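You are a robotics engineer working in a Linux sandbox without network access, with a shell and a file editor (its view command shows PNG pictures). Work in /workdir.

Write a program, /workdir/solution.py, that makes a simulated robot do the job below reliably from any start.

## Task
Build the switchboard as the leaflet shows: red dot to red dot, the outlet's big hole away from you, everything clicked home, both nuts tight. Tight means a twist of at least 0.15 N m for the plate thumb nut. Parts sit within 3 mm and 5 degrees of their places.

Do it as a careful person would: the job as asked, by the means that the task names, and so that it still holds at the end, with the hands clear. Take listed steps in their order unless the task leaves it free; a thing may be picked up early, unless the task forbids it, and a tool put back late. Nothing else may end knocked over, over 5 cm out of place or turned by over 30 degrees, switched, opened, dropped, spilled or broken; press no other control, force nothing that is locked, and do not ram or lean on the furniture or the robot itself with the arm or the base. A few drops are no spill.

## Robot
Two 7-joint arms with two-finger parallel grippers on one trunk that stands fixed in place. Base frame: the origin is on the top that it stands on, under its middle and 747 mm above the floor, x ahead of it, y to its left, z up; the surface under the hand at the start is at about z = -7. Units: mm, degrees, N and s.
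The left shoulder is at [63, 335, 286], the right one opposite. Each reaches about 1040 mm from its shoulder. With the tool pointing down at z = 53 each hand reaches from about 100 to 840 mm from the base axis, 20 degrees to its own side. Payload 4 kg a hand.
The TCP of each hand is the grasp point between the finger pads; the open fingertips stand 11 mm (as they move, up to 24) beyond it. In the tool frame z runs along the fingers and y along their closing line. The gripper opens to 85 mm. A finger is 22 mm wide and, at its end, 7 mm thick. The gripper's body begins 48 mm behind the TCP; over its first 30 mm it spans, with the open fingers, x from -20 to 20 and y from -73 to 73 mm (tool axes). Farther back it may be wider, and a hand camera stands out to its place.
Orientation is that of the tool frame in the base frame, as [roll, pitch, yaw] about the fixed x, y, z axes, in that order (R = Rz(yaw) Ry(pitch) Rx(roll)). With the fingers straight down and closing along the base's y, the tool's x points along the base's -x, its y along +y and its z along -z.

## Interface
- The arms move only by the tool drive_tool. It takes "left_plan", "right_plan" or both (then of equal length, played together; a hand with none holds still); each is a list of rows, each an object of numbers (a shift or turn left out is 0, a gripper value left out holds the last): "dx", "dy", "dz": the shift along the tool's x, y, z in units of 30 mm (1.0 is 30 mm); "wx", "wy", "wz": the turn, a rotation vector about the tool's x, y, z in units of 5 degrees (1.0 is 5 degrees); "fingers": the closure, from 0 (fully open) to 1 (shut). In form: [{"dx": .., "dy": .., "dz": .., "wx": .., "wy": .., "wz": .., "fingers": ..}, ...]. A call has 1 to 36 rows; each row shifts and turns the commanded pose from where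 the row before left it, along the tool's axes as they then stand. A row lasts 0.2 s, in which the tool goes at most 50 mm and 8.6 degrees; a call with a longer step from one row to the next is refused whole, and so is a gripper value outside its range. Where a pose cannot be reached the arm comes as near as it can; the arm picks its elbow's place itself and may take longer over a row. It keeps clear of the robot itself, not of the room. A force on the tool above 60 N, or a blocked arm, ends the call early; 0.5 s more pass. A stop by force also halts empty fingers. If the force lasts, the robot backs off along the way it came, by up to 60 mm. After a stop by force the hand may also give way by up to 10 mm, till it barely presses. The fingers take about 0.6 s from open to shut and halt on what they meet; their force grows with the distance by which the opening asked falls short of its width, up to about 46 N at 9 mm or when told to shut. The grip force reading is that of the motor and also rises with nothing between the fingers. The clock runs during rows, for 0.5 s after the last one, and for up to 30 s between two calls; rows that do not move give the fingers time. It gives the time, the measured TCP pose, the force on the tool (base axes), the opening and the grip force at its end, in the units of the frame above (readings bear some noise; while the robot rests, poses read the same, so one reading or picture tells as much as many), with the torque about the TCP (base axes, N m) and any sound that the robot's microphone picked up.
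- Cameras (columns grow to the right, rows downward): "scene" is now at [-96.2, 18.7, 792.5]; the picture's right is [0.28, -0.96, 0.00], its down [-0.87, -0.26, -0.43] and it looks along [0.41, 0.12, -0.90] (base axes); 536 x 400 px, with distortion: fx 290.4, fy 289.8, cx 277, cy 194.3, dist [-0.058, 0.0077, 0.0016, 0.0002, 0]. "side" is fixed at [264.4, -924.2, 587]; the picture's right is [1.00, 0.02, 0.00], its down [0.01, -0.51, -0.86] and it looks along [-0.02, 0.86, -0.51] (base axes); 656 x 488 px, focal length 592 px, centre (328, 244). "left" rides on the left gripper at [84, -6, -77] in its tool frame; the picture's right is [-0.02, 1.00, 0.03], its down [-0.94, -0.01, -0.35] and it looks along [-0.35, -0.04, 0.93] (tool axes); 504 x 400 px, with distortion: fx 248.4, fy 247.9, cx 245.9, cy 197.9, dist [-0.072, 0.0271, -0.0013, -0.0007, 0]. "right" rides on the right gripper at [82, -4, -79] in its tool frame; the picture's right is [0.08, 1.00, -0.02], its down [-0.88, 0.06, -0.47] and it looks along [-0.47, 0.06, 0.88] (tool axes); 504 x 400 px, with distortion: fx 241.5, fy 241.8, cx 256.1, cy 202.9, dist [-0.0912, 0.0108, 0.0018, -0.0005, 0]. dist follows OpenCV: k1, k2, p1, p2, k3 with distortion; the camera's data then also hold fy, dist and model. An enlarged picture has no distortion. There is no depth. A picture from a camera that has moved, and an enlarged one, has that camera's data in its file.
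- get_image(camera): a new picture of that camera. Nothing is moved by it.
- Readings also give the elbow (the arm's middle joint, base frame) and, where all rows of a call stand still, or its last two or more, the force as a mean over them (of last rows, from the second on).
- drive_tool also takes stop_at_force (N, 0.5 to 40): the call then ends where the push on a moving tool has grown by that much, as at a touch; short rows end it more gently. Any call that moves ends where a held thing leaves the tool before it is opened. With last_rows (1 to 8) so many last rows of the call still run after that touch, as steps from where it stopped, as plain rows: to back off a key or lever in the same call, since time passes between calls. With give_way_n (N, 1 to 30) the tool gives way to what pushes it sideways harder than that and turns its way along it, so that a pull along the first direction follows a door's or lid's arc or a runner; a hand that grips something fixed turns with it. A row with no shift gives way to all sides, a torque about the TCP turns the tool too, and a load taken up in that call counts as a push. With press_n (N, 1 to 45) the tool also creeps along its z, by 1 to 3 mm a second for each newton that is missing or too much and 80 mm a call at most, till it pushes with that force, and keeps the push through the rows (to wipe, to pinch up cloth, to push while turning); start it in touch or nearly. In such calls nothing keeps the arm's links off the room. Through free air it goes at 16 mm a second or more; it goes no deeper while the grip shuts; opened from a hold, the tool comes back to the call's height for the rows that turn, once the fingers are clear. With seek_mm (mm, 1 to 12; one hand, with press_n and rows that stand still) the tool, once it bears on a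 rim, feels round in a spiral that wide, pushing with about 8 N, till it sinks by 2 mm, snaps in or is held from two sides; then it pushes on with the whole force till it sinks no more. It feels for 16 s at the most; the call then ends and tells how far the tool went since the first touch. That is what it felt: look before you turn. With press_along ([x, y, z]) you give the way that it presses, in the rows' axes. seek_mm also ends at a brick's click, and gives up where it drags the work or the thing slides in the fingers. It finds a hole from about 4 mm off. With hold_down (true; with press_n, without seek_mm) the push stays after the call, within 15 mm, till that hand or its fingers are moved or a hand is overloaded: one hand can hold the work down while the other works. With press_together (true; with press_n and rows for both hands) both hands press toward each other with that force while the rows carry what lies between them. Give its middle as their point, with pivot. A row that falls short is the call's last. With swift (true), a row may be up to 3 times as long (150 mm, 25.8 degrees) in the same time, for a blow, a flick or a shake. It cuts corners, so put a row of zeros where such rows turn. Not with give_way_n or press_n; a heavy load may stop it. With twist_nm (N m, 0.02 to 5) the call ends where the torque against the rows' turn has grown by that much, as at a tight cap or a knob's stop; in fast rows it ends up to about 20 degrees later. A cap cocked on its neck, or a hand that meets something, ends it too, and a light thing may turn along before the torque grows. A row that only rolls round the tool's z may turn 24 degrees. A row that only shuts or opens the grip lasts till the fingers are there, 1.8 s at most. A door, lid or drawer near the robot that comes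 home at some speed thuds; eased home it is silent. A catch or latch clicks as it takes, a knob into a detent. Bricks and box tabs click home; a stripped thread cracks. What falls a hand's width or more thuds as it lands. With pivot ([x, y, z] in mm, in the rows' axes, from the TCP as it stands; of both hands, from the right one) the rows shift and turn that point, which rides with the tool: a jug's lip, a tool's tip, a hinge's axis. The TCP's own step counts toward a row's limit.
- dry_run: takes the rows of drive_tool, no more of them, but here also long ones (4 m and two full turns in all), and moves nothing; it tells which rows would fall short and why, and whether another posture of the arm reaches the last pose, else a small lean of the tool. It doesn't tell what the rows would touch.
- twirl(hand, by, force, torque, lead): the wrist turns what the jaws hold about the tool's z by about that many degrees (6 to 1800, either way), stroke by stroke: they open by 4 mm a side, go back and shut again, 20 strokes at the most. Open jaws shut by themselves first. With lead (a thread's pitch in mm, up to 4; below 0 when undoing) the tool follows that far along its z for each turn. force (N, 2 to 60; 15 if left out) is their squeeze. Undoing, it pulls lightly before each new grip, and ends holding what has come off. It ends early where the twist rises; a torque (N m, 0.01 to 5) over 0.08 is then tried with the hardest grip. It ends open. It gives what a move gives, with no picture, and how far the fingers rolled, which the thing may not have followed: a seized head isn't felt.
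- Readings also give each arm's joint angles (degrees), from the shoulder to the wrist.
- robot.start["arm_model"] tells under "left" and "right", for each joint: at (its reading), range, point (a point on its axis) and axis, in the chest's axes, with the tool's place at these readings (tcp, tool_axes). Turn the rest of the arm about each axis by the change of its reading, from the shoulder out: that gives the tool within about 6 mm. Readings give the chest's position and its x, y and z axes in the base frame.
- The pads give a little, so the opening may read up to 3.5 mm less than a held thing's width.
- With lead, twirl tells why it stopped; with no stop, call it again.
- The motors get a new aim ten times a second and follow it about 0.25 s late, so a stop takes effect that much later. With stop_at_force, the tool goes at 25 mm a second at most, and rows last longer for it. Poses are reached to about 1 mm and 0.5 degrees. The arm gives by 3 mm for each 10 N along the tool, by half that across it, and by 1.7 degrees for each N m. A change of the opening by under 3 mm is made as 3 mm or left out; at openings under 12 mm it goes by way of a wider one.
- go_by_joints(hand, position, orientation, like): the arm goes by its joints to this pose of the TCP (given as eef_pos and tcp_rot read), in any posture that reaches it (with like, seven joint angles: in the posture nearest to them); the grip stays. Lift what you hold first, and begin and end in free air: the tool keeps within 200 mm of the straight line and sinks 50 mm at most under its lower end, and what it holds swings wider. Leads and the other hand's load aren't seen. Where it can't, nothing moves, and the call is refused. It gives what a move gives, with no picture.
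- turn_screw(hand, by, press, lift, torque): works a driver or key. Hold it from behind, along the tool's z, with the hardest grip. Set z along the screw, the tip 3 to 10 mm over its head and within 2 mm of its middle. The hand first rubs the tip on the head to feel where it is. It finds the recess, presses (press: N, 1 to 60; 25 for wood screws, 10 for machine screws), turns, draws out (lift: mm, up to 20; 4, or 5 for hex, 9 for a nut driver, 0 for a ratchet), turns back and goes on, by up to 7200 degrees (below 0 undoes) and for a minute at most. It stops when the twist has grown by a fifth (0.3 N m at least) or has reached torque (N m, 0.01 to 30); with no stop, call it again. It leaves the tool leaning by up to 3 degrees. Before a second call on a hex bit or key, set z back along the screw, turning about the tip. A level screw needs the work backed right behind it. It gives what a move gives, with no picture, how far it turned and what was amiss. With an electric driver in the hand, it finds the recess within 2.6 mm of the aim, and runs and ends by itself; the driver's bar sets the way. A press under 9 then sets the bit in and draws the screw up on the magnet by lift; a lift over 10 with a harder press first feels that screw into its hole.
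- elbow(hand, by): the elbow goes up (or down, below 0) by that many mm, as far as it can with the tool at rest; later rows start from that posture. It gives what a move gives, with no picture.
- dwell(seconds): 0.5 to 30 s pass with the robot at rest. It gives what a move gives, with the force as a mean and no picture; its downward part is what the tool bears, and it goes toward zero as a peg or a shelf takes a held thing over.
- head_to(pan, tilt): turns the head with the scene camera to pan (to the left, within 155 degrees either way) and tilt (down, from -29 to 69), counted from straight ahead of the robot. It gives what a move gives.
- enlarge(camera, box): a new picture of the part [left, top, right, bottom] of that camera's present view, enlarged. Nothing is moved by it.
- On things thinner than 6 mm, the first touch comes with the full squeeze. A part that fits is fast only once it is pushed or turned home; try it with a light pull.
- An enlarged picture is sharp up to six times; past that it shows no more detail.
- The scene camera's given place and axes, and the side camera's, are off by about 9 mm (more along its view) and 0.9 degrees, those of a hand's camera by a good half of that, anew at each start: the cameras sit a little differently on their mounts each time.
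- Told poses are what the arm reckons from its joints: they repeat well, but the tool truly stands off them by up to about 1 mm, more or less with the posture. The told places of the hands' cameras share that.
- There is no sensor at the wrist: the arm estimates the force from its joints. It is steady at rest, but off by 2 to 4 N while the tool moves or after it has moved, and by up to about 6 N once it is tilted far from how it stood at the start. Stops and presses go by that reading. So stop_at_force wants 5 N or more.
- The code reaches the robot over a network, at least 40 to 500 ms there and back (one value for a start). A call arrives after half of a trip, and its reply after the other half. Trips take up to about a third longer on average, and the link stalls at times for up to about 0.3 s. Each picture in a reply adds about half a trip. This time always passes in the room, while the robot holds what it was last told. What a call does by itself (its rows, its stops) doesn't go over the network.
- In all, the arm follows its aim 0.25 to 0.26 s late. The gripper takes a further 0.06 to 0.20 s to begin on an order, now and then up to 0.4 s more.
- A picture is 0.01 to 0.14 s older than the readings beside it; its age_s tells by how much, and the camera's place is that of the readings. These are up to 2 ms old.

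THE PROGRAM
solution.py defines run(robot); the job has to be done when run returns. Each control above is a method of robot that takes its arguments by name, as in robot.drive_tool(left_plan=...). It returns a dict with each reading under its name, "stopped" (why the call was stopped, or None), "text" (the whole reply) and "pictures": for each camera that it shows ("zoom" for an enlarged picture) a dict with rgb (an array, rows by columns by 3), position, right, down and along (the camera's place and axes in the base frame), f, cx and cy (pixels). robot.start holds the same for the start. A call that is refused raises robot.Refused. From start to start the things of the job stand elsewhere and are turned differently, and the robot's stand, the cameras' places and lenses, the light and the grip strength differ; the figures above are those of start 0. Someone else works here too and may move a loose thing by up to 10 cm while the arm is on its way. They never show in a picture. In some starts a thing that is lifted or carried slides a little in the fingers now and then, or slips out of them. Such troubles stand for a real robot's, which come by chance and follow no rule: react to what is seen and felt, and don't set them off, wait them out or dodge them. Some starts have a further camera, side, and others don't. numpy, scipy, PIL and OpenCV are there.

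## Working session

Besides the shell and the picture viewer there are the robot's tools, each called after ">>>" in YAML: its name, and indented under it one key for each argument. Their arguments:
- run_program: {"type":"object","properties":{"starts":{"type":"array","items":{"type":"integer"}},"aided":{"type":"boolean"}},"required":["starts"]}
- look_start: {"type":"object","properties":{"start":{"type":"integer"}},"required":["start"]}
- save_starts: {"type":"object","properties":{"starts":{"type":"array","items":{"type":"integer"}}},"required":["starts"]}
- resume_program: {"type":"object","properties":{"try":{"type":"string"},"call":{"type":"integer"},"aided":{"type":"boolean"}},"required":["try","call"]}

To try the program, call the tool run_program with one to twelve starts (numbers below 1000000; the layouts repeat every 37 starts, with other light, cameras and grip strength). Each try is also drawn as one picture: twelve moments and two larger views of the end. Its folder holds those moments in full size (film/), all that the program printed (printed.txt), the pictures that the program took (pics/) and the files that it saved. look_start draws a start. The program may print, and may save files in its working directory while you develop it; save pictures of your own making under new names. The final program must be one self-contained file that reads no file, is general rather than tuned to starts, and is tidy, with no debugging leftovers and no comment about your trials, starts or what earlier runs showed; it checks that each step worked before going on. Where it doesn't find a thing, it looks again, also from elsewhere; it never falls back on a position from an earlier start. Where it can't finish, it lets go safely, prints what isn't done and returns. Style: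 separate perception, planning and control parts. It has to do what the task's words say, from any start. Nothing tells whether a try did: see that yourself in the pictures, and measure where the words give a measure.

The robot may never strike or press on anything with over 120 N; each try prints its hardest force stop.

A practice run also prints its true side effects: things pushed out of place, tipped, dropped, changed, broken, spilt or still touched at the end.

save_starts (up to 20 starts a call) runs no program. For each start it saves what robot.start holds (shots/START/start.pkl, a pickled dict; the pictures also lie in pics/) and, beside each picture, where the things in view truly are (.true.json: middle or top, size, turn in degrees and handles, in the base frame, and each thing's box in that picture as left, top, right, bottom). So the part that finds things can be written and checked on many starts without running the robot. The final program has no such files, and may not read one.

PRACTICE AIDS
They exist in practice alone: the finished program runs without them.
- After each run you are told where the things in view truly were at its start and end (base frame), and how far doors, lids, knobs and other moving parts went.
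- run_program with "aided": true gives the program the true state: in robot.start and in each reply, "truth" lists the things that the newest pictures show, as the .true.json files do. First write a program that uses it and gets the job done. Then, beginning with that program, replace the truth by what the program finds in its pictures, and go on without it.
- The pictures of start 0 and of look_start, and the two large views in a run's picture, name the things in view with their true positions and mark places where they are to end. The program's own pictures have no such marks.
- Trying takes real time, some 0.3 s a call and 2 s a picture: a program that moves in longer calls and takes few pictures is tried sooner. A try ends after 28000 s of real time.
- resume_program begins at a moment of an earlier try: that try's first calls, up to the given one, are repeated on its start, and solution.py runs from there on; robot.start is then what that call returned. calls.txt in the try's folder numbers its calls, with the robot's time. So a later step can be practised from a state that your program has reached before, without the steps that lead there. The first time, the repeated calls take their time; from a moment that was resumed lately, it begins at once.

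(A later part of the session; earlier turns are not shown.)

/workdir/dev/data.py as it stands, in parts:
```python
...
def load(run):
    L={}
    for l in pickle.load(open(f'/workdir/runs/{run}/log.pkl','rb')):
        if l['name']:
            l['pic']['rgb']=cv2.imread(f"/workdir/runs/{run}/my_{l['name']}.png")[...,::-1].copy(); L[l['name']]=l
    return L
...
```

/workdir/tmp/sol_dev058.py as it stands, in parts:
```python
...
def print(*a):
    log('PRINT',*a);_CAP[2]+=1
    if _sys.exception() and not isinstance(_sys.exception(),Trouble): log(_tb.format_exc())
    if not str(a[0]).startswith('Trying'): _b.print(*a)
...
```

View /workdir/tmp/m.png

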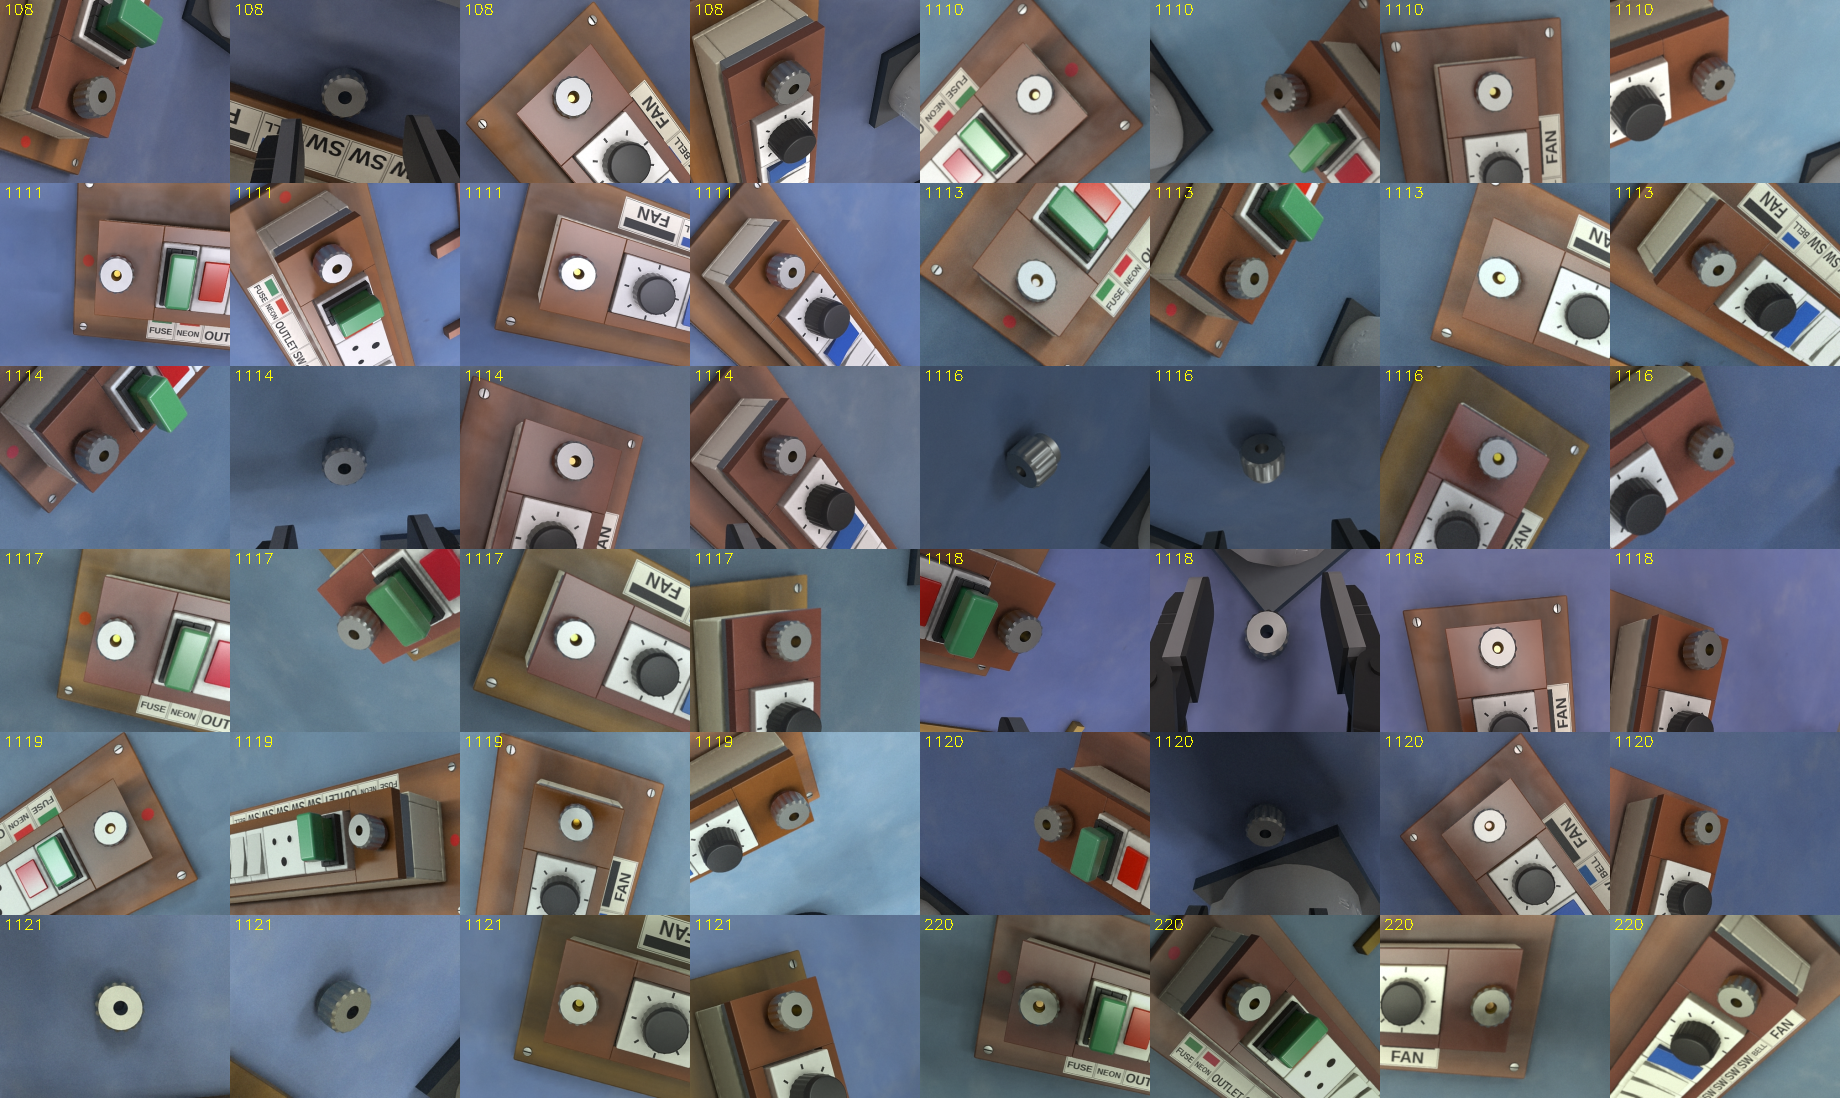

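>>> run_program:
  starts: [1123,1124,1127,1128,1129,1130,1131,1133,1134,1135,1136,1140]

```text
start 1123: the program ran to its end; ended at 2385 s after 907 calls; force stops 0; side effects: none; picture: runs/082_start1123/film.png
truly, at the start (base frame, mm): module grid middle [452.0, 179.0, 13.0], turned -86.0 degrees; face plate middle [469.0, -248.0, 13.0], turned -81.0 degrees; fuse module middle [217.0, 313.0, 10.0], turned -137.0 degrees; indicator module middle [337.0, 263.0, 10.0], turned -114.0 degrees; outlet module middle [200.0, -137.0, 14.0], turned -130.0 degrees; switch module middle [256.0, -523.0, 10.0], turned 163.0 degrees; switch module middle [290.0, 364.0, 10.0], turned 116.0 degrees; switch module middle [182.0, -446.0, 10.0], turned -149.0 degrees; switch module middle [381.0, 478.0, 10.0], turned -54.0 degrees; switch module middle [388.0, 123.0, 10.0], turned -179.0 degrees; bell push module middle [482.0, -499.0, 10.0], turned 161.0 degrees; fan regulator module middle [97.0, 171.0, 19.0], turned 0.0 degrees; fuse carrier middle [288.0, -325.0, 6.0], turned -67.0 degrees; regulator cap middle [164.0, -36.0, 7.0], turned 116.0 degrees; plate thumb nut middle [144.0, 205.0, 7.0], turned -123.0 degrees; plate thumb nut middle [276.0, -400.0, 7.0], turned -53.0 degrees
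truly, at the end (base frame, mm): module grid middle [307.0, -47.0, 49.0], turned -88.0 degrees; face plate middle [307.0, -47.0, 57.0], turned -88.0 degrees; fuse module middle [304.0, 82.0, 54.0], turned -88.0 degrees; indicator module middle [305.0, 58.0, 53.0], turned -88.0 degrees; outlet module middle [305.0, 23.0, 52.0], turned -88.0 degrees; switch module middle [308.0, -83.0, 54.0], turned -88.0 degrees; switch module middle [307.0, -36.0, 54.0], turned -89.0 degrees; switch module middle [308.0, -59.0, 54.0], turned -88.0 degrees; switch module middle [309.0, -106.0, 54.0], turned -89.0 degrees; switch module middle [306.0, -12.0, 54.0], turned -89.0 degrees; bell push module middle [310.0, -130.0, 54.0], turned -88.0 degrees; fan regulator module middle [310.0, -165.0, 57.0], turned 92.0 degrees; fuse carrier middle [304.0, 82.0, 78.0], turned 92.0 degrees; regulator cap middle [310.0, -165.0, 75.0], turned 118.0 degrees; plate thumb nut middle [303.0, 121.0, 69.0], turned 83.0 degrees; plate thumb nut middle [312.0, -215.0, 69.0], turned 174.0 degrees
The switchboard is built.

start 1124: the program ran to its end; ended at 2410 s after 1058 calls; force stops 0; side effects: none; picture: runs/082_start1124/film.png
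truly, at the start (base frame, mm): module grid middle [456.0, 214.0, 1.0], turned 90.0 degrees; face plate middle [403.0, -176.0, 7.0], turned 84.0 degrees; fuse module middle [25.0, -443.0, 8.0], turned -37.0 degrees; indicator module middle [276.0, -422.0, 8.0], turned 27.0 degrees; outlet module middle [21.0, 170.0, 12.0], turned -48.0 degrees; switch module middle [249.0, 226.0, 8.0], turned 64.0 degrees; switch module middle [106.0, 25.0, 8.0], turned -16.0 degrees; switch module middle [215.0, -289.0, 8.0], turned 138.0 degrees; switch module middle [166.0, 372.0, 8.0], turned -109.0 degrees; bell push module middle [404.0, 461.0, 8.0], turned 47.0 degrees; fan regulator module middle [1.0, -188.0, 17.0], turned 60.0 degrees; fuse carrier middle [209.0, -440.0, 4.0], turned -79.0 degrees; regulator cap middle [131.0, 258.0, 5.0], turned -73.0 degrees; plate thumb nut middle [48.0, -63.0, 5.0], turned 160.0 degrees; plate thumb nut middle [248.0, -529.0, 5.0], turned -151.0 degrees; leaflet middle [625.0, 14.0, 121.0], turned -84.0 degrees
truly, at the end (base frame, mm): module grid middle [235.0, -20.0, 47.0], turned -91.0 degrees; face plate middle [235.0, -21.0, 55.0], turned 89.0 degrees; fuse module middle [238.0, 110.0, 53.0], turned -91.0 degrees; indicator module middle [237.0, 86.0, 52.0], turned -91.0 degrees; outlet module middle [236.0, 51.0, 50.0], turned -91.0 degrees; switch module middle [236.0, 15.0, 53.0], turned -91.0 degrees; switch module middle [235.0, -32.0, 53.0], turned -91.0 degrees; switch module middle [236.0, -9.0, 53.0], turned -91.0 degrees; switch module middle [234.0, -80.0, 53.0], turned -90.0 degrees; switch module middle [235.0, -56.0, 53.0], turned -91.0 degrees; bell push module middle [234.0, -104.0, 53.0], turned -91.0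 degrees; fan regulator module middle [233.0, -139.0, 56.0], turned 89.0 degrees; fuse carrier middle [238.0, 110.0, 77.0], turned -91.0 degrees; regulator cap middle [233.0, -139.0, 74.0], turned -9.0 degrees; plate thumb nut middle [237.0, 150.0, 67.0], turned -148.0 degrees; plate thumb nut middle [232.0, -190.0, 67.0], turned -171.0 degrees
Trying again: the fuse isn't where it was.
Trying again: the nut doesn't get tight.
The switchboard is built.

start 1127: the program ran to its end; ended at 2761 s after 1252 calls; force stops 0; side effects: none; picture: runs/082_start1127/film.png
truly, at the start (base frame, mm): module grid middle [463.0, 343.0, 5.0], turned -96.0 degrees; face plate middle [441.0, -78.0, 5.0], turned -93.0 degrees; fuse module middle [232.0, -275.0, 2.0], turned -131.0 degrees; indicator module middle [230.0, 611.0, 2.0], turned 4.0 degrees; outlet module middle [203.0, -16.0, 5.0], turned 99.0 degrees; switch module middle [250.0, -203.0, 2.0], turned -81.0 degrees; switch module middle [211.0, 447.0, 2.0], turned 58.0 degrees; switch module middle [138.0, -106.0, 2.0], turned 66.0 degrees; switch module middle [306.0, 614.0, 2.0], turned -121.0 degrees; switch module middle [216.0, 347.0, 2.0], turned -36.0 degrees; bell push module middle [349.0, 504.0, 2.0], turned 158.0 degrees; fan regulator module middle [286.0, 419.0, 10.0], turned -85.0 degrees; fuse carrier middle [181.0, -345.0, -2.0], turned -44.0 degrees; regulator cap middle [507.0, -36.0, -1.0], turned 79.0 degrees; plate thumb nut middle [505.0, -101.0, -1.0], turned -76.0 degrees; plate thumb nut middle [204.0, 224.0, -1.0], turned 180.0 degrees
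truly, at the end (base frame, mm): module grid middle [313.0, 144.0, 38.0], turned -93.0 degrees; face plate middle [313.0, 144.0, 45.0], turned -93.0 degrees; fuse module middle [320.0, 264.0, 43.0], turned -93.0 degrees; indicator module middle [319.0, 242.0, 42.0], turned -93.0 degrees; outlet module middle [317.0, 209.0, 41.0], turned -93.0 degrees; switch module middle [312.0, 133.0, 43.0], turned -92.0 degrees; switch module middle [311.0, 89.0, 43.0], turned -93.0 degrees; switch module middle [314.0, 154.0, 43.0], turned -93.0 degrees; switch module middle [312.0, 111.0, 43.0], turned -93.0 degrees; switch module middle [315.0, 176.0, 43.0], turned -93.0 degrees; bell push module middle [309.0, 67.0, 43.0], turned -93.0 degrees; fan regulator module middle [307.0, 34.0, 46.0], turned 87.0 degrees; fuse carrier middle [320.0, 264.0, 65.0], turned -93.0 degrees; regulator cap middle [307.0, 34.0, 62.0], turned 64.0 degrees; plate thumb nut middle [304.0, -11.0, 56.0], turned -79.0 degrees; plate thumb nut middle [321.0, 300.0, 56.0], turned -74.0 degrees
Trying again: the fingers didn't get the fuse.
Trying again: the right hand ended 373 mm and 43 degrees short.
Trying again: the switch has shifted.
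Trying again: the right hand finds no way with the switch.
Trying again: the plate slipped in the right hand.
The switchboard is built.

start 1128: the program ran to its end; ended at 10 s after 9 calls; force stops 0; side effects: none; picture: runs/082_start1128/film.png
truly, at the start (base frame, mm): module grid middle [437.0, -32.0, 13.0], turned -86.0 degrees; face plate middle [447.0, -466.0, 13.0], turned -83.0 degrees; fuse module middle [68.0, -99.0, 10.0], turned 6.0 degrees; indicator module middle [335.0, 214.0, 10.0], turned 33.0 degrees; outlet module middle [165.0, 59.0, 14.0], turned 70.0 degrees; switch module middle [264.0, -9.0, 10.0], turned -54.0 degrees; switch module middle [119.0, -661.0, 10.0], turned 174.0 degrees; switch module middle [399.0, -775.0, 10.0], turned -99.0 degrees; switch module middle [136.0, -184.0, 10.0], turned -66.0 degrees; switch module middle [163.0, -57.0, 10.0], turned -64.0 degrees; bell push module middle [534.0, -370.0, 10.0], turned -45.0 degrees; fan regulator module middle [247.0, -525.0, 19.0], turned -35.0 degrees; fuse carrier middle [367.0, -578.0, 6.0], turned 76.0 degrees; regulator cap middle [251.0, -744.0, 7.0], turned 11.0 degrees; plate thumb nut middle [164.0, -333.0, 7.0], turned -19.0 degrees; plate thumb nut middle [346.0, -699.0, 7.0], turned -156.0 degrees
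truly, at the end (base frame, mm): module grid middle [437.0, -32.0, 13.0], turned -86.0 degrees; face plate middle [447.0, -466.0, 13.0], turned -83.0 degrees; fuse module middle [68.0, -99.0, 10.0], turned 6.0 degrees; indicator module middle [335.0, 214.0, 10.0], turned 33.0 degrees; outlet module middle [165.0, 59.0, 14.0], turned 70.0 degrees; switch module middle [264.0, -9.0, 10.0], turned -54.0 degrees; switch module middle [119.0, -661.0, 10.0], turned 174.0 degrees; switch module middle [399.0, -775.0, 10.0], turned -99.0 degrees; switch module middle [136.0, -184.0, 10.0], turned -66.0 degrees; switch module middle [163.0, -57.0, 10.0], turned -64.0 degrees; bell push module middle [534.0, -370.0, 10.0], turned -45.0 degrees; fan regulator module middle [247.0, -525.0, 19.0], turned -35.0 degrees; fuse carrier middle [367.0, -578.0, 6.0], turned 76.0 degrees; regulator cap middle [251.0, -744.0, 7.0], turned 11.0 degrees; plate thumb nut middle [164.0, -333.0, 7.0], turned -19.0 degrees; plate thumb nut middle [346.0, -699.0, 7.0], turned -156.0 degrees
Stopped: the left hand ended 36 mm and 0 degrees short.
Not done: grid, fuse, indicator, outlet, switch, switch, switch, switch, switch, bell push, regulator, plate, cap, carrier, nut, nut

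start 1129: the program ran to its end; ended at 2587 s after 1053 calls; force stops 0; side effects: none; picture: runs/082_start1129/film.png
truly, at the start (base frame, mm): module grid middle [431.0, -42.0, 6.0], turned 107.0 degrees; face plate middle [423.0, 362.0, 10.0], turned -91.0 degrees; fuse module middle [150.0, 220.0, 8.0], turned -4.0 degrees; indicator module middle [69.0, -88.0, 8.0], turned -60.0 degrees; outlet module middle [113.0, 552.0, 12.0], turned 170.0 degrees; switch module middle [210.0, 552.0, 8.0], turned -177.0 degrees; switch module middle [363.0, -263.0, 8.0], turned 154.0 degrees; switch module middle [438.0, 625.0, 8.0], turned -85.0 degrees; switch module middle [138.0, 425.0, 8.0], turned 127.0 degrees; switch module middle [156.0, 130.0, 8.0], turned -169.0 degrees; bell push module middle [346.0, 625.0, 8.0], turned 13.0 degrees; fan regulator module middle [271.0, -185.0, 17.0], turned -119.0 degrees; fuse carrier middle [174.0, -163.0, 4.0], turned 75.0 degrees; regulator cap middle [69.0, 146.0, 5.0], turned -5.0 degrees; plate thumb nut middle [96.0, 5.0, 5.0], turned 2.0 degrees; plate thumb nut middle [481.0, 222.0, 5.0], turned 76.0 degrees
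truly, at the end (base frame, mm): module grid middle [275.0, 164.0, 49.0], turned -93.0 degrees; face plate middle [275.0, 164.0, 57.0], turned 87.0 degrees; fuse module middle [284.0, 300.0, 54.0], turned 87.0 degrees; indicator module middle [282.0, 275.0, 53.0], turned -94.0 degrees; outlet module middle [280.0, 238.0, 52.0], turned -93.0 degrees; switch module middle [276.0, 177.0, 54.0], turned -94.0 degrees; switch module middle [275.0, 152.0, 54.0], turned -93.0 degrees; switch module middle [274.0, 127.0, 54.0], turned -93.0 degrees; switch module middle [272.0, 103.0, 54.0], turned -93.0 degrees; switch module middle [278.0, 201.0, 54.0], turned -93.0 degrees; bell push module middle [271.0, 78.0, 54.0], turned -93.0 degrees; fan regulator module middle [268.0, 41.0, 57.0], turned -93.0 degrees; fuse carrier middle [284.0, 300.0, 79.0], turned 86.0 degrees; regulator cap middle [268.0, 41.0, 76.0], turned -37.0 degrees; plate thumb nut middle [265.0, -11.0, 69.0], turned 52.0 degrees; plate thumb nut middle [285.0, 340.0, 69.0], turned 127.0 degrees
Trying again: the plate slipped in the left hand.
The switchboard is built.

start 1130: the program ran to its end; ended at 2446 s after 1020 calls; force stops 0; side effects: none; picture: runs/082_start1130/film.png
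truly, at the start (base frame, mm): module grid middle [437.0, 380.0, 11.0], turned 80.0 degrees; face plate middle [381.0, -95.0, 13.0], turned -100.0 degrees; fuse module middle [402.0, -367.0, 10.0], turned -66.0 degrees; indicator module middle [262.0, -326.0, 10.0], turned 75.0 degrees; outlet module middle [110.0, 2.0, 14.0], turned 63.0 degrees; switch module middle [355.0, 405.0, 10.0], turned -169.0 degrees; switch module middle [159.0, 548.0, 10.0], turned -153.0 degrees; switch module middle [294.0, 458.0, 10.0], turned -54.0 degrees; switch module middle [479.0, -5.0, 10.0], turned 158.0 degrees; switch module middle [176.0, 301.0, 10.0], turned 138.0 degrees; bell push module middle [173.0, 401.0, 10.0], turned -41.0 degrees; fan regulator module middle [122.0, 120.0, 19.0], turned -18.0 degrees; fuse carrier middle [255.0, -185.0, 6.0], turned 60.0 degrees; regulator cap middle [196.0, -191.0, 7.0], turned -44.0 degrees; plate thumb nut middle [27.0, -167.0, 7.0], turned 142.0 degrees; plate thumb nut middle [272.0, 572.0, 7.0], turned 160.0 degrees
truly, at the end (base frame, mm): module grid middle [269.0, 116.0, 49.0], turned -94.0 degrees; face plate middle [268.0, 116.0, 57.0], turned -94.0 degrees; fuse module middle [278.0, 247.0, 55.0], turned -94.0 degrees; indicator module middle [276.0, 223.0, 54.0], turned 86.0 degrees; outlet module middle [274.0, 188.0, 52.0], turned -94.0 degrees; switch module middle [271.0, 152.0, 55.0], turned -94.0 degrees; switch module middle [265.0, 57.0, 55.0], turned -94.0 degrees; switch module middle [268.0, 105.0, 55.0], turned -94.0 degrees; switch module middle [266.0, 81.0, 55.0], turned -94.0 degrees; switch module middle [270.0, 128.0, 55.0], turned -94.0 degrees; bell push module middle [263.0, 33.0, 55.0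], turned -94.0 degrees; fan regulator module middle [260.0, -2.0, 58.0], turned -94.0 degrees; fuse carrier middle [278.0, 247.0, 79.0], turned -94.0 degrees; regulator cap middle [260.0, -2.0, 76.0], turned 12.0 degrees; plate thumb nut middle [280.0, 285.0, 70.0], turned -24.0 degrees; plate thumb nut middle [256.0, -54.0, 70.0], turned -149.0 degrees
Trying again: the nut slipped in the left hand.
The switchboard is built.

start 1131: the program ran to its end; ended at 2362 s after 1111 calls; force stops 0; side effects: none; picture: runs/082_start1131/film.png
truly, at the start (base frame, mm): module grid middle [430.0, 251.0, 1.0], turned -107.0 degrees; face plate middle [423.0, -280.0, 4.0], turned -97.0 degrees; fuse module middle [271.0, -237.0, 1.0], turned -141.0 degrees; indicator module middle [362.0, 533.0, 1.0], turned -6.0 degrees; outlet module middle [75.0, 220.0, 5.0], turned 54.0 degrees; switch module middle [390.0, -41.0, 1.0], turned 41.0 degrees; switch module middle [168.0, 120.0, 1.0], turned 177.0 degrees; switch module middle [324.0, -143.0, 1.0], turned -167.0 degrees; switch module middle [515.0, 256.0, 1.0], turned 13.0 degrees; switch module middle [250.0, -419.0, 1.0], turned 125.0 degrees; bell push module middle [213.0, 434.0, 1.0], turned 105.0 degrees; fan regulator module middle [91.0, -16.0, 10.0], turned -77.0 degrees; fuse carrier middle [81.0, 64.0, -3.0], turned -80.0 degrees; regulator cap middle [497.0, 56.0, -2.0], turned 77.0 degrees; plate thumb nut middle [125.0, -285.0, -2.0], turned -27.0 degrees; plate thumb nut middle [220.0, 352.0, -2.0], turned 40.0 degrees
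truly, at the end (base frame, mm): module grid middle [292.0, 87.0, 38.0], turned -91.0 degrees; face plate middle [292.0, 87.0, 46.0], turned 89.0 degrees; fuse module middle [295.0, 211.0, 44.0], turned -91.0 degrees; indicator module middle [294.0, 189.0, 43.0], turned 89.0 degrees; outlet module middle [294.0, 155.0, 41.0], turned -91.0 degrees; switch module middle [293.0, 98.0, 44.0], turned -91.0 degrees; switch module middle [293.0, 121.0, 44.0], turned -91.0 degrees; switch module middle [292.0, 75.0, 44.0], turned -91.0 degrees; switch module middle [291.0, 52.0, 44.0], turned -92.0 degrees; switch module middle [291.0, 30.0, 44.0], turned -91.0 degrees; bell push module middle [291.0, 7.0, 44.0], turned -91.0 degrees; fan regulator module middle [290.0, -27.0, 47.0], turned -91.0 degrees; fuse carrier middle [295.0, 211.0, 67.0], turned 89.0 degrees; regulator cap middle [290.0, -27.0, 64.0], turned 46.0 degrees; plate thumb nut middle [288.0, -75.0, 58.0], turned 26.0 degrees; plate thumb nut middle [295.0, 250.0, 58.0], turned 98.0 degrees
Trying again: the fingers didn't get the indicator.
Trying again: the nut was misjudged.
Trying again: the nut isn't where it was.
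The switchboard is built.

start 1133: the program ran to its end; ended at 2301 s after 1033 calls; force stops 0; side effects: none; picture: runs/082_start1133/film.png
truly, at the start (base frame, mm): module grid middle [212.0, 99.0, 9.0], turned -31.0 degrees; face plate middle [594.0, -188.0, 7.0], turned -34.0 degrees; fuse module middle [53.0, 82.0, 6.0], turned 27.0 degrees; indicator module middle [262.0, 155.0, 6.0], turned -94.0 degrees; outlet module middle [492.0, -370.0, 10.0], turned 45.0 degrees; switch module middle [-36.0, 101.0, 6.0], turned -49.0 degrees; switch module middle [615.0, -362.0, 6.0], turned -78.0 degrees; switch module middle [-44.0, 276.0, 6.0], turned -154.0 degrees; switch module middle [457.0, -453.0, 6.0], turned -60.0 degrees; switch module middle [362.0, 94.0, 6.0], turned -171.0 degrees; bell push module middle [-75.0, -161.0, 6.0], turned -93.0 degrees; fan regulator module middle [46.0, -129.0, 15.0], turned -51.0 degrees; fuse carrier middle [744.0, -393.0, 2.0], turned 128.0 degrees; regulator cap middle [522.0, -302.0, 3.0], turned -152.0 degrees; plate thumb nut middle [321.0, -343.0, 3.0], turned 98.0 degrees; plate thumb nut middle [426.0, -374.0, 3.0], turned -122.0 degrees
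truly, at the end (base frame, mm): module grid middle [296.0, -132.0, 44.0], turned -39.0 degrees; face plate middle [295.0, -131.0, 52.0], turned -39.0 degrees; fuse module middle [198.0, -52.0, 49.0], turned 141.0 degrees; indicator module middle [216.0, -66.0, 48.0], turned -39.0 degrees; outlet module middle [242.0, -88.0, 47.0], turned -39.0 degrees; switch module middle [322.0, -154.0, 50.0], turned -39.0 degrees; switch module middle [305.0, -139.0, 49.0], turned -39.0 degrees; switch module middle [340.0, -168.0, 49.0], turned -39.0 degrees; switch module middle [287.0, -124.0, 50.0], turned -39.0 degrees; switch module middle [269.0, -110.0, 49.0], turned -39.0 degrees; bell push module middle [358.0, -182.0, 50.0], turned -39.0 degrees; fan regulator module middle [385.0, -204.0, 52.0], turned -39.0 degrees; fuse carrier middle [198.0, -52.0, 72.0], turned 141.0 degrees; regulator cap middle [385.0, -204.0, 70.0], turned -142.0 degrees; plate thumb nut middle [168.0, -28.0, 64.0], turned 85.0 degrees; plate thumb nut middle [422.0, -235.0, 64.0], turned 109.0 degrees
Trying again: the left hand ended 348 mm and 140 degrees short.
The switchboard is built.

start 1134: the program ran to its end; ended at 2219 s after 1004 calls; force stops 0; side effects: none; picture: runs/082_start1134/film.png
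truly, at the start (base frame, mm): module grid middle [463.0, 13.0, 7.0], turned -110.0 degrees; face plate middle [552.0, 425.0, 3.0], turned -99.0 degrees; fuse module middle [88.0, 145.0, 5.0], turned 27.0 degrees; indicator module middle [235.0, 358.0, 5.0], turned -99.0 degrees; outlet module middle [442.0, 375.0, 9.0], turned -20.0 degrees; switch module middle [460.0, 670.0, 5.0], turned -134.0 degrees; switch module middle [405.0, 790.0, 5.0], turned -70.0 degrees; switch module middle [277.0, -167.0, 5.0], turned -172.0 degrees; switch module middle [349.0, -41.0, 5.0], turned -123.0 degrees; switch module middle [447.0, 229.0, 5.0], turned -114.0 degrees; bell push module middle [394.0, 519.0, 5.0], turned -163.0 degrees; fan regulator module middle [83.0, -34.0, 14.0], turned -94.0 degrees; fuse carrier middle [216.0, -37.0, 1.0], turned -139.0 degrees; regulator cap middle [167.0, 206.0, 2.0], turned 170.0 degrees; plate thumb nut middle [202.0, -85.0, 2.0], turned 148.0 degrees; plate thumb nut middle [411.0, 570.0, 2.0], turned -14.0 degrees
truly, at the end (base frame, mm): module grid middle [328.0, 224.0, 45.0], turned -95.0 degrees; face plate middle [328.0, 224.0, 54.0], turned -95.0 degrees; fuse module middle [340.0, 357.0, 51.0], turned -95.0 degrees; indicator module middle [338.0, 333.0, 50.0], turned -96.0 degrees; outlet module middle [335.0, 297.0, 49.0], turned -95.0 degrees; switch module middle [325.0, 187.0, 51.0], turned -96.0 degrees; switch module middle [323.0, 163.0, 51.0], turned -95.0 degrees; switch module middle [327.0, 211.0, 51.0], turned -95.0 degrees; switch module middle [329.0, 236.0, 51.0], turned -95.0 degrees; switch module middle [332.0, 260.0, 51.0], turned -95.0 degrees; bell push module middle [320.0, 138.0, 51.0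], turned -96.0 degrees; fan regulator module middle [317.0, 102.0, 54.0], turned -95.0 degrees; fuse carrier middle [340.0, 357.0, 76.0], turned 85.0 degrees; regulator cap middle [317.0, 102.0, 73.0], turned -156.0 degrees; plate thumb nut middle [312.0, 50.0, 66.0], turned 144.0 degrees; plate thumb nut middle [344.0, 398.0, 66.0], turned -29.0 degrees
Trying again: the fingers didn't get the carrier.
The switchboard is built.

start 1135: the program ran to its end; ended at 2402 s after 1066 calls; force stops 0; side effects: none; picture: runs/082_start1135/film.png
truly, at the start (base frame, mm): module grid middle [463.0, 240.0, 7.0], turned -74.0 degrees; face plate middle [432.0, -159.0, 7.0], turned -96.0 degrees; fuse module middle [73.0, -193.0, 5.0], turned -78.0 degrees; indicator module middle [316.0, -276.0, 5.0], turned 132.0 degrees; outlet module middle [284.0, 322.0, 8.0], turned -10.0 degrees; switch module middle [522.0, -40.0, 5.0], turned -124.0 degrees; switch module middle [363.0, 311.0, 5.0], turned -15.0 degrees; switch module middle [170.0, 378.0, 5.0], turned -123.0 degrees; switch module middle [218.0, 195.0, 5.0], turned -15.0 degrees; switch module middle [247.0, -255.0, 5.0], turned 62.0 degrees; bell push module middle [212.0, 0.0, 5.0], turned -66.0 degrees; fan regulator module middle [211.0, -375.0, 14.0], turned -164.0 degrees; fuse carrier middle [348.0, -398.0, 0.0], turned -43.0 degrees; regulator cap middle [129.0, 14.0, 1.0], turned -71.0 degrees; plate thumb nut middle [321.0, 416.0, 1.0], turned -168.0 degrees; plate thumb nut middle [232.0, 69.0, 1.0], turned 70.0 degrees
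truly, at the end (base frame, mm): module grid middle [309.0, 37.0, 45.0], turned -89.0 degrees; face plate middle [309.0, 37.0, 53.0], turned -89.0 degrees; fuse module middle [307.0, 170.0, 50.0], turned -89.0 degrees; indicator module middle [308.0, 146.0, 49.0], turned 91.0 degrees; outlet module middle [308.0, 110.0, 48.0], turned -89.0 degrees; switch module middle [309.0, 25.0, 50.0], turned -89.0 degrees; switch module middle [309.0, 49.0, 50.0], turned -89.0 degrees; switch module middle [310.0, -24.0, 50.0], turned -89.0 degrees; switch module middle [308.0, 73.0, 50.0], turned -89.0 degrees; switch module middle [310.0, 1.0, 50.0], turned -89.0 degrees; bell push module middle [310.0, -48.0, 50.0], turned -89.0 degrees; fan regulator module middle [310.0, -84.0, 53.0], turned -90.0 degrees; fuse carrier middle [307.0, 170.0, 75.0], turned -89.0 degrees; regulator cap middle [310.0, -84.0, 72.0], turned -49.0 degrees; plate thumb nut middle [310.0, -137.0, 65.0], turned -80.0 degrees; plate thumb nut middle [306.0, 210.0, 65.0], turned -17.0 degrees
Trying again: the switch slipped in the left hand.
The switchboard is built.

start 1136: the program ran to its end; ended at 2269 s after 1016 calls; force stops 0; side effects: none; picture: runs/082_start1136/film.png
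truly, at the start (base frame, mm): module grid middle [503.0, 395.0, 7.0], turned -88.0 degrees; face plate middle [459.0, -28.0, 7.0], turned -97.0 degrees; fuse module middle [95.0, -204.0, 5.0], turned -56.0 degrees; indicator module middle [270.0, -307.0, 5.0], turned -115.0 degrees; outlet module middle [353.0, 460.0, 8.0], turned -22.0 degrees; switch module middle [177.0, 533.0, 5.0], turned 87.0 degrees; switch module middle [196.0, 448.0, 5.0], turned -169.0 degrees; switch module middle [357.0, 542.0, 5.0], turned -167.0 degrees; switch module middle [307.0, 635.0, 5.0], turned -67.0 degrees; switch module middle [236.0, -153.0, 5.0], turned -124.0 degrees; bell push module middle [305.0, 717.0, 5.0], turned -163.0 degrees; fan regulator module middle [324.0, -184.0, 14.0], turned 166.0 degrees; fuse carrier middle [412.0, 173.0, 0.0], turned -10.0 degrees; regulator cap middle [238.0, -41.0, 1.0], turned -178.0 degrees; plate thumb nut middle [395.0, -332.0, 1.0], turned -98.0 degrees; plate thumb nut middle [257.0, 291.0, 1.0], turned -174.0 degrees
truly, at the end (base frame, mm): module grid middle [335.0, 198.0, 45.0], turned -97.0 degrees; face plate middle [334.0, 198.0, 54.0], turned -97.0 degrees; fuse module middle [352.0, 333.0, 51.0], turned 83.0 degrees; indicator module middle [349.0, 308.0, 50.0], turned 83.0 degrees; outlet module middle [344.0, 271.0, 49.0], turned -97.0 degrees; switch module middle [331.0, 161.0, 51.0], turned -97.0 degrees; switch module middle [340.0, 234.0, 51.0], turned -97.0 degrees; switch module middle [337.0, 210.0, 51.0], turned -97.0 degrees; switch module middle [327.0, 136.0, 51.0], turned -96.0 degrees; switch module middle [334.0, 185.0, 51.0], turned -97.0 degrees; bell push module middle [325.0, 111.0, 51.0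], turned -97.0 degrees; fan regulator module middle [320.0, 75.0, 54.0], turned -97.0 degrees; fuse carrier middle [352.0, 333.0, 76.0], turned 83.0 degrees; regulator cap middle [320.0, 75.0, 73.0], turned -147.0 degrees; plate thumb nut middle [313.0, 22.0, 66.0], turned -49.0 degrees; plate thumb nut middle [355.0, 374.0, 66.0], turned -19.0 degrees
Trying again: the nut doesn't get tight.
The switchboard is built.

start 1140: the program ran to its end; ended at 2401 s after 1039 calls; force stops 0; side effects: none; picture: runs/082_start1140/film.png
truly, at the start (base frame, mm): module grid middle [539.0, 190.0, -6.0], turned -96.0 degrees; face plate middle [416.0, -194.0, 4.0], turned -87.0 degrees; fuse module middle [505.0, -390.0, 1.0], turned 50.0 degrees; indicator module middle [62.0, -182.0, 1.0], turned 12.0 degrees; outlet module middle [186.0, 441.0, 4.0], turned -69.0 degrees; switch module middle [149.0, -435.0, 1.0], turned -14.0 degrees; switch module middle [456.0, 513.0, 1.0], turned -167.0 degrees; switch module middle [338.0, 294.0, 1.0], turned -176.0 degrees; switch module middle [267.0, 530.0, 1.0], turned 82.0 degrees; switch module middle [203.0, 524.0, 1.0], turned 148.0 degrees; bell push module middle [166.0, 205.0, 1.0], turned -87.0 degrees; fan regulator module middle [341.0, -185.0, 9.0], turned 74.0 degrees; fuse carrier middle [356.0, -285.0, -3.0], turned 163.0 degrees; regulator cap middle [176.0, 42.0, -2.0], turned 58.0 degrees; plate thumb nut middle [178.0, -75.0, -2.0], turned 112.0 degrees; plate thumb nut middle [127.0, -195.0, -2.0], turned 47.0 degrees
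truly, at the end (base frame, mm): module grid middle [296.0, 40.0, 37.0], turned -92.0 degrees; face plate middle [296.0, 40.0, 44.0], turned -92.0 degrees; fuse module middle [301.0, 161.0, 42.0], turned -92.0 degrees; indicator module middle [300.0, 139.0, 41.0], turned -92.0 degrees; outlet module middle [298.0, 106.0, 40.0], turned -92.0 degrees; switch module middle [294.0, -15.0, 42.0], turned -92.0 degrees; switch module middle [295.0, 7.0, 42.0], turned -92.0 degrees; switch module middle [297.0, 73.0, 42.0], turned -92.0 degrees; switch module middle [297.0, 51.0, 42.0], turned -92.0 degrees; switch module middle [296.0, 29.0, 42.0], turned -92.0 degrees; bell push module middle [293.0, -37.0, 42.0], turned -92.0 degrees; fan regulator module middle [292.0, -70.0, 45.0], turned 88.0 degrees; fuse carrier middle [301.0, 161.0, 64.0], turned 87.0 degrees; regulator cap middle [292.0, -70.0, 61.0], turned 52.0 degrees; plate thumb nut middle [301.0, 198.0, 56.0], turned -124.0 degrees; plate thumb nut middle [290.0, -117.0, 56.0], turned 122.0 degrees
Trying again: the fingers didn't get the indicator.
Trying again: the plate isn't home.
The switchboard is built.
```

>>> save_starts:
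  starts: [1128,5001,5002,5003,5004,5005,5006,5007,5008,5009,5010,5011,5012,5013,5014,5015,5016,5017,5018,5019]

```text
shots/1128: start.pkl, pics/000_scene.true.json, pics/000_right.true.json, pics/000_left.true.json, pics/000_side.true.json
shots/5001: start.pkl, pics/000_scene.true.json, pics/000_right.true.json, pics/000_left.true.json, pics/000_side.true.json
shots/5002: start.pkl, pics/000_scene.true.json, pics/000_right.true.json, pics/000_left.true.json, pics/000_side.true.json
shots/5003: start.pkl, pics/000_scene.true.json, pics/000_right.true.json, pics/000_left.true.json, pics/000_side.true.json
shots/5004: start.pkl, pics/000_scene.true.json, pics/000_right.true.json, pics/000_left.true.json, pics/000_side.true.json
shots/5005: start.pkl, pics/000_scene.true.json, pics/000_right.true.json, pics/000_left.true.json, pics/000_side.true.json
shots/5006: start.pkl, pics/000_scene.true.json, pics/000_right.true.json, pics/000_left.true.json, pics/000_side.true.json
shots/5007: start.pkl, pics/000_scene.true.json, pics/000_right.true.json, pics/000_left.true.json, pics/000_side.true.json
shots/5008: start.pkl, pics/000_scene.true.json, pics/000_right.true.json, pics/000_left.true.json, pics/000_side.true.json
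shots/5009: start.pkl, pics/000_scene.true.json, pics/000_right.true.json, pics/000_left.true.json, pics/000_side.true.json
shots/5010: start.pkl, pics/000_scene.true.json, pics/000_right.true.json, pics/000_left.true.json, pics/000_side.true.json
shots/5011: start.pkl, pics/000_scene.true.json, pics/000_right.true.json, pics/000_left.true.json, pics/000_side.true.json
shots/5012: start.pkl, pics/000_scene.true.json, pics/000_right.true.json, pics/000_left.true.json, pics/000_side.true.json
shots/5013: start.pkl, pics/000_scene.true.json, pics/000_right.true.json, pics/000_left.true.json, pics/000_side.true.json
shots/5014: start.pkl, pics/000_scene.true.json, pics/000_right.true.json, pics/000_left.true.json, pics/000_side.true.json
shots/5015: start.pkl, pics/000_scene.true.json, pics/000_right.true.json, pics/000_left.true.json, pics/000_side.true.json
shots/5016: start.pkl, pics/000_scene.true.json, pics/000_right.true.json, pics/000_left.true.json, pics/000_side.true.json
shots/5017: start.pkl, pics/000_scene.true.json, pics/000_right.true.json, pics/000_left.true.json, pics/000_side.true.json
shots/5018: start.pkl, pics/000_scene.true.json, pics/000_right.true.json, pics/000_left.true.json, pics/000_side.true.json
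shots/5019: start.pkl, pics/000_scene.true.json, pics/000_right.true.json, pics/000_left.true.json, pics/000_side.true.json
```

```bash
cd /workdir && cat runs/082_start1128/calls.txt | tail -3; python - <<'E'
import pickle,glob,numpy as np
np.set_printoptions(precision=0,suppress=True,linewidth=200)
for f in ['shots/1128/start.pkl']+sorted(glob.glob('shots/50??/start.pkl')):
    s=pickle.load(open(f,'rb'))
    print(f.split('/')[1],*[f"{np.array(s[h+'_eef_pos'])} {np.array(s[h+'_tcp_rot'])} {np.array(s[h+'_joint angles'])} |" for h in('left','right')])
E
cat src/k_kin.py
```

```text
7 8.7 s get_image
8 8.8 s get_image
9 10.2 s drive_tool
1128 [539. -74. 288.] [-180.    0.  180.] [ 41.  48.   3.  36.  -2.  96. 141.] | [ 381. -559.  337.] [-180.    0.  180.] [ -16.   12.   25.   89.   -5.   81. -139.] |
5001 [440. 320. 364.] [-180.    0. -180.] [124. -36.  81.  87.  36.  97. 140.] | [372. -55. 307.] [180.   0. 180.] [ 33.  16. -11.  88.   3.  76. 136.] |
5002 [412. 204. 266.] [ 180.    0. -180.] [-10.  15. -37. 100.  10.  68. 150.] | [369. -72. 329.] [-180.   -0. -180.] [ 30.  14. -13.  87.   3.  80. 137.] |
5003 [453. -76. 362.] [ 180.   -0. -180.] [ 48.  37.   5.  43.  -3. 100. 136.] | [ 360. -513.  337.] [-180.    0. -180.] [  -2.    6.   34.   96.   -3.   80. -144.] |
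5004 [500. 482. 255.] [-180.    0. -180.] [   5.   26.   37.   87.  -16.   72. -146.] | [376.  -2. 330.] [-180.    0.  180.] [ 47.  20.   2.  78.  -1.  82. 135.] |
5005 [457.  50. 363.] [ 180.    0. -180.] [ 32.  24.  -5.  65.   2.  90. 143.] | [ 544. -422.  257.] [180.   0. 180.] [  25.   38.   64.   82.  -34.   82. -141.] |
5006 [410. 208. 346.] [-180.    0. -180.] [-31.  19. -68.  89.  17.  84. 142.] | [ 426. -173.  308.] [ 180.    0. -180.] [ -7.  17. -40.  91.  11.  76. 146.] |
5007 [452. -82. 326.] [ 180.   -0. -180.] [ 37.  39. -22.  49.  14.  94. 126.] | [ 413. -546.  319.] [180.  -0. 180.] [  -8.   16.   32.   88.   -8.   79. -140.] |
5008 [402. 224. 310.] [-180.    0. -180.] [-40.  35. -93.  96.  35.  86. 124.] | [ 447. -112.  311.] [180.   0. 180.] [  7.  22. -33.  82.  12.  79. 140.] |
5009 [459.  20. 372.] [-180.    0.  180.] [ 30.  28. -15.  59.   7.  94. 137.] | [ 418. -490.  331.] [180.   0. 180.] [  13.   14.   48.   90.  -10.   80. -144.] |
5010 [454.  70. 371.] [-180.    0.  180.] [ 24.  23. -16.  67.   6.  91. 142.] | [ 352. -296.  346.] [180.   0. 180.] [110. -32.  66. 103.  29.  91. 133.] |
5011 [459.  34. 365.] [-180.    0.  180.] [ 31.  26. -10.  62.   4.  92. 140.] | [ 432. -454.  358.] [ 180.    0. -180.] [  29.   16.   64.   86.  -15.   87. -145.] |
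5012 [431. 617. 273.] [-180.    0. -180.] [ -28.   24.   14.   84.   -6.   74. -137.] | [373.  51. 233.] [-180.    0.  180.] [ 49.  28.  -2.  83.   1.  69. 129.] |
5013 [456. -57. 372.] [ 180.    0. -180.] [ 44.  35.  -1.  45.   0. 100. 136.] | [ 394. -492.  313.] [-180.    0.  180.] [  14.   11.   49.   97.   -8.   76. -144.] |
5014 [414. 201. 270.] [-180.    0. -180.] [-11.  16. -40.  99.  10.  69. 149.] | [ 408. -213.  357.] [180.   0. 180.] [-33.  18. -70.  88.  17.  86. 143.] |
5015 [428. 556. 264.] [-180.    0. -180.] [ -12.   20.   27.   92.  -10.   70. -139.] | [373.  44. 275.] [ 180.    0. -180.] [ 51.  26.   1.  79.  -0.  75. 131.] |
5016 [371. 527. 330.] [ 180.    0. -180.] [ -10.    8.   27.   94.   -4.   79. -143.] | [376.  10. 318.] [180.   0. 180.] [ 47.  22.   0.  78.  -0.  81. 133.] |
5017 [458.  42. 370.] [-180.    0. -180.] [ 30.  25. -10.  63.   4.  92. 141.] | [ 488. -320.  265.] [-180.    0.  180.] [-44.  45. -86.  90.  45.  87. 136.] |
5018 [543.   2. 298.] [ 180.    0. -180.] [ 26.  41. -19.  50.  13.  90. 139.] | [ 348. -300.  355.] [ 180.    0. -180.] [108. -32.  64. 102.  28.  93. 133.] |
5019 [433. 616. 302.] [180.  -0. 180.] [ -22.   23.   24.   80.   -9.   79. -134.] | [376.  -0. 294.] [ 180.    0. -180.] [ 46.  21.  -1.  83.   0.  76. 134.] |


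# =============================================================================
# Planning
# =============================================================================

class ArmModel:
    """Kinematics of one arm, from the model that the robot tells, and the wall that it has to keep off."""

    SWIVELS = np.radians([0.0, 15, -15, 30, -30])[:, None]

    def __init__(self, model, chest, wall):
        self.wall = wall
        self.low, self.high = np.array(model["range"], float).T
        self.points, self.axes = np.zeros((7, 3)), np.zeros((7, 3))
        frame = chest.copy()
        for i, (point, axis) in enumerate(zip(np.array(model["point"]), np.array(model["axis"]))):
            self.points[i], self.axes[i] = apply(frame, point), unit(frame[:3, :3] @ axis)
            frame = frame @ shift(*point) @ turn(*(-axis * model["at"][i])) @ shift(*-point)
        tool = shift(*model["tcp"])
        tool[:3, :3] = Rotation.from_matrix(np.array(model["tool_axes"]).T).as_matrix()
        self.tool = frame @ tool
        self.shoulder = np.array([*self.points[0, :2], self.points[1, 2]])
        self.upper, self.fore = np.diff(self.points[[1, 3, 5], 2])
        self.hand = self.tool[2, 3] - self.points[5, 2]
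        self.signs = np.sign(self.axes.sum(axis=1))

    def forward(self, postures):
        """Tool poses for rows of joint angles."""
        frames = np.eye(4)
        for point, axis, angles in zip(self.points, self.axes, postures.T):
            frames = frames @ turns(np.outer(angles, axis), point) @ shift(*-point)
        return frames @ self.tool

    def postures(self, poses):
        """For each tool pose the easiest elbow-up posture and its strain, which is inf out of reach."""
        reach = (poses[:, :3, 3] - self.hand * poses[:, :3, 2] - self.shoulder)[:, None]
        span, along = norm(reach)[..., None], unit(reach)
        foot = (self.upper ** 2 - self.fore ** 2 + span ** 2) / (2 * span)
        above = unit(UP - along * along[..., 2:])
        out = above * np.cos(self.SWIVELS) + np.cross(along, above) * np.sin(self.SWIVELS)
        elbow = foot * along + np.sqrt(np.maximum(self.upper ** 2 - foot ** 2, 1.0)) * out
        upper, fore = unit(elbow), unit(reach - elbow)
        hinge = unit(np.cross(upper, fore))
        shoulder = self._zyz(np.stack([np.cross(hinge, upper), hinge, upper], -1))
        shoulder = np.where(np.abs(shoulder[..., 2:]) > 90, shoulder * [1, -1, 1] + [180, 0, 180], shoulder)
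        wrist = np.stack([np.cross(hinge, fore), hinge, fore], -2) @ poses[:, None, :3, :3] @ self.tool[:3, :3].T
        bend = angle_between(upper, fore)[..., None]
        postures = wrap(np.concatenate([shoulder, bend, self._zyz(wrist)], -1) * self.signs)
        strain = self.strain(postures) + self._crowding(elbow, reach)
        return postures[np.arange(len(poses)), strain.argmin(axis=1)], strain.min(axis=1)

    def strain(self, postures):
        """How awkward postures are: near a stop, nearly stretched, or with twisted links."""
        room = np.minimum(postures - self.low, self.high - postures)
        room[..., 3] = np.minimum(room[..., 3] * 3, (postures[..., 3] - 14) / 1.5)
        room[..., 5] = np.minimum(room[..., 5], postures[..., 5] - 10)
        margin = room.min(axis=-1)
        twist = 0.3 * np.abs(postures[..., 2]) + 0.1 * np.abs(postures[..., 4])
        return np.where(margin < 1.5, np.inf, 3 * np.maximum(0, 20 - margin) + twist)

    def _crowding(self, elbow, reach):
        """The strain of links near the post, the other arm or the wall, as they are or with the elbow right up."""
        links = [0.8 * elbow, *(elbow + share * (reach - elbow) for share in (0, 0.33, 0.67, 1))]
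        x, y, z = np.moveaxis(self.shoulder + links, -1, 0)
        to_post, to_arm = np.hypot(x - 10 + z / 4, y), np.hypot(x - self.shoulder[0], y + self.shoulder[1]) - 20
        distance = np.min([to_post, to_arm, depth_from(self.wall, self.shoulder + links)], axis=(0, 1))
        distance = np.minimum(distance, distance[:, :1])
        return np.where(distance < 115, np.inf, np.maximum(170 - distance, 0))

    def elbow_height(self, posture):
        return self.shoulder[2] + self.upper * np.cos(np.radians(posture[1]))

    @staticmethod
    def stretched(posture):
        """A like posture with the hand pointing down, well away from the column."""
        return np.array([posture[0] - posture[2] / 2, 22, 0, 108, 0, 50, posture[6]])

    @staticmethod
    def tucked(behind):
        """A posture with the hand near the column, just ahead of the gap between that and the post, or behind it."""
        return np.array([150 if behind else 40, -15, 0, 115, 0, 80, -90])

    @staticmethod
    def effort(before, after):
        """About how many seconds it takes from one posture to another."""
        return np.max(np.abs(after - before) / [25, 25, 80, 25, 40, 40, 40], axis=-1)

    @staticmethod
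    def _zyz(frames):
        return np.degrees(np.stack([np.arctan2(frames[..., 1, 2], frames[..., 0, 2]),
                                    np.arccos(np.clip(frames[..., 2, 2], -1, 1)),
                                    np.arctan2(frames[..., 2, 1], -frames[..., 2, 0])], -1))
```

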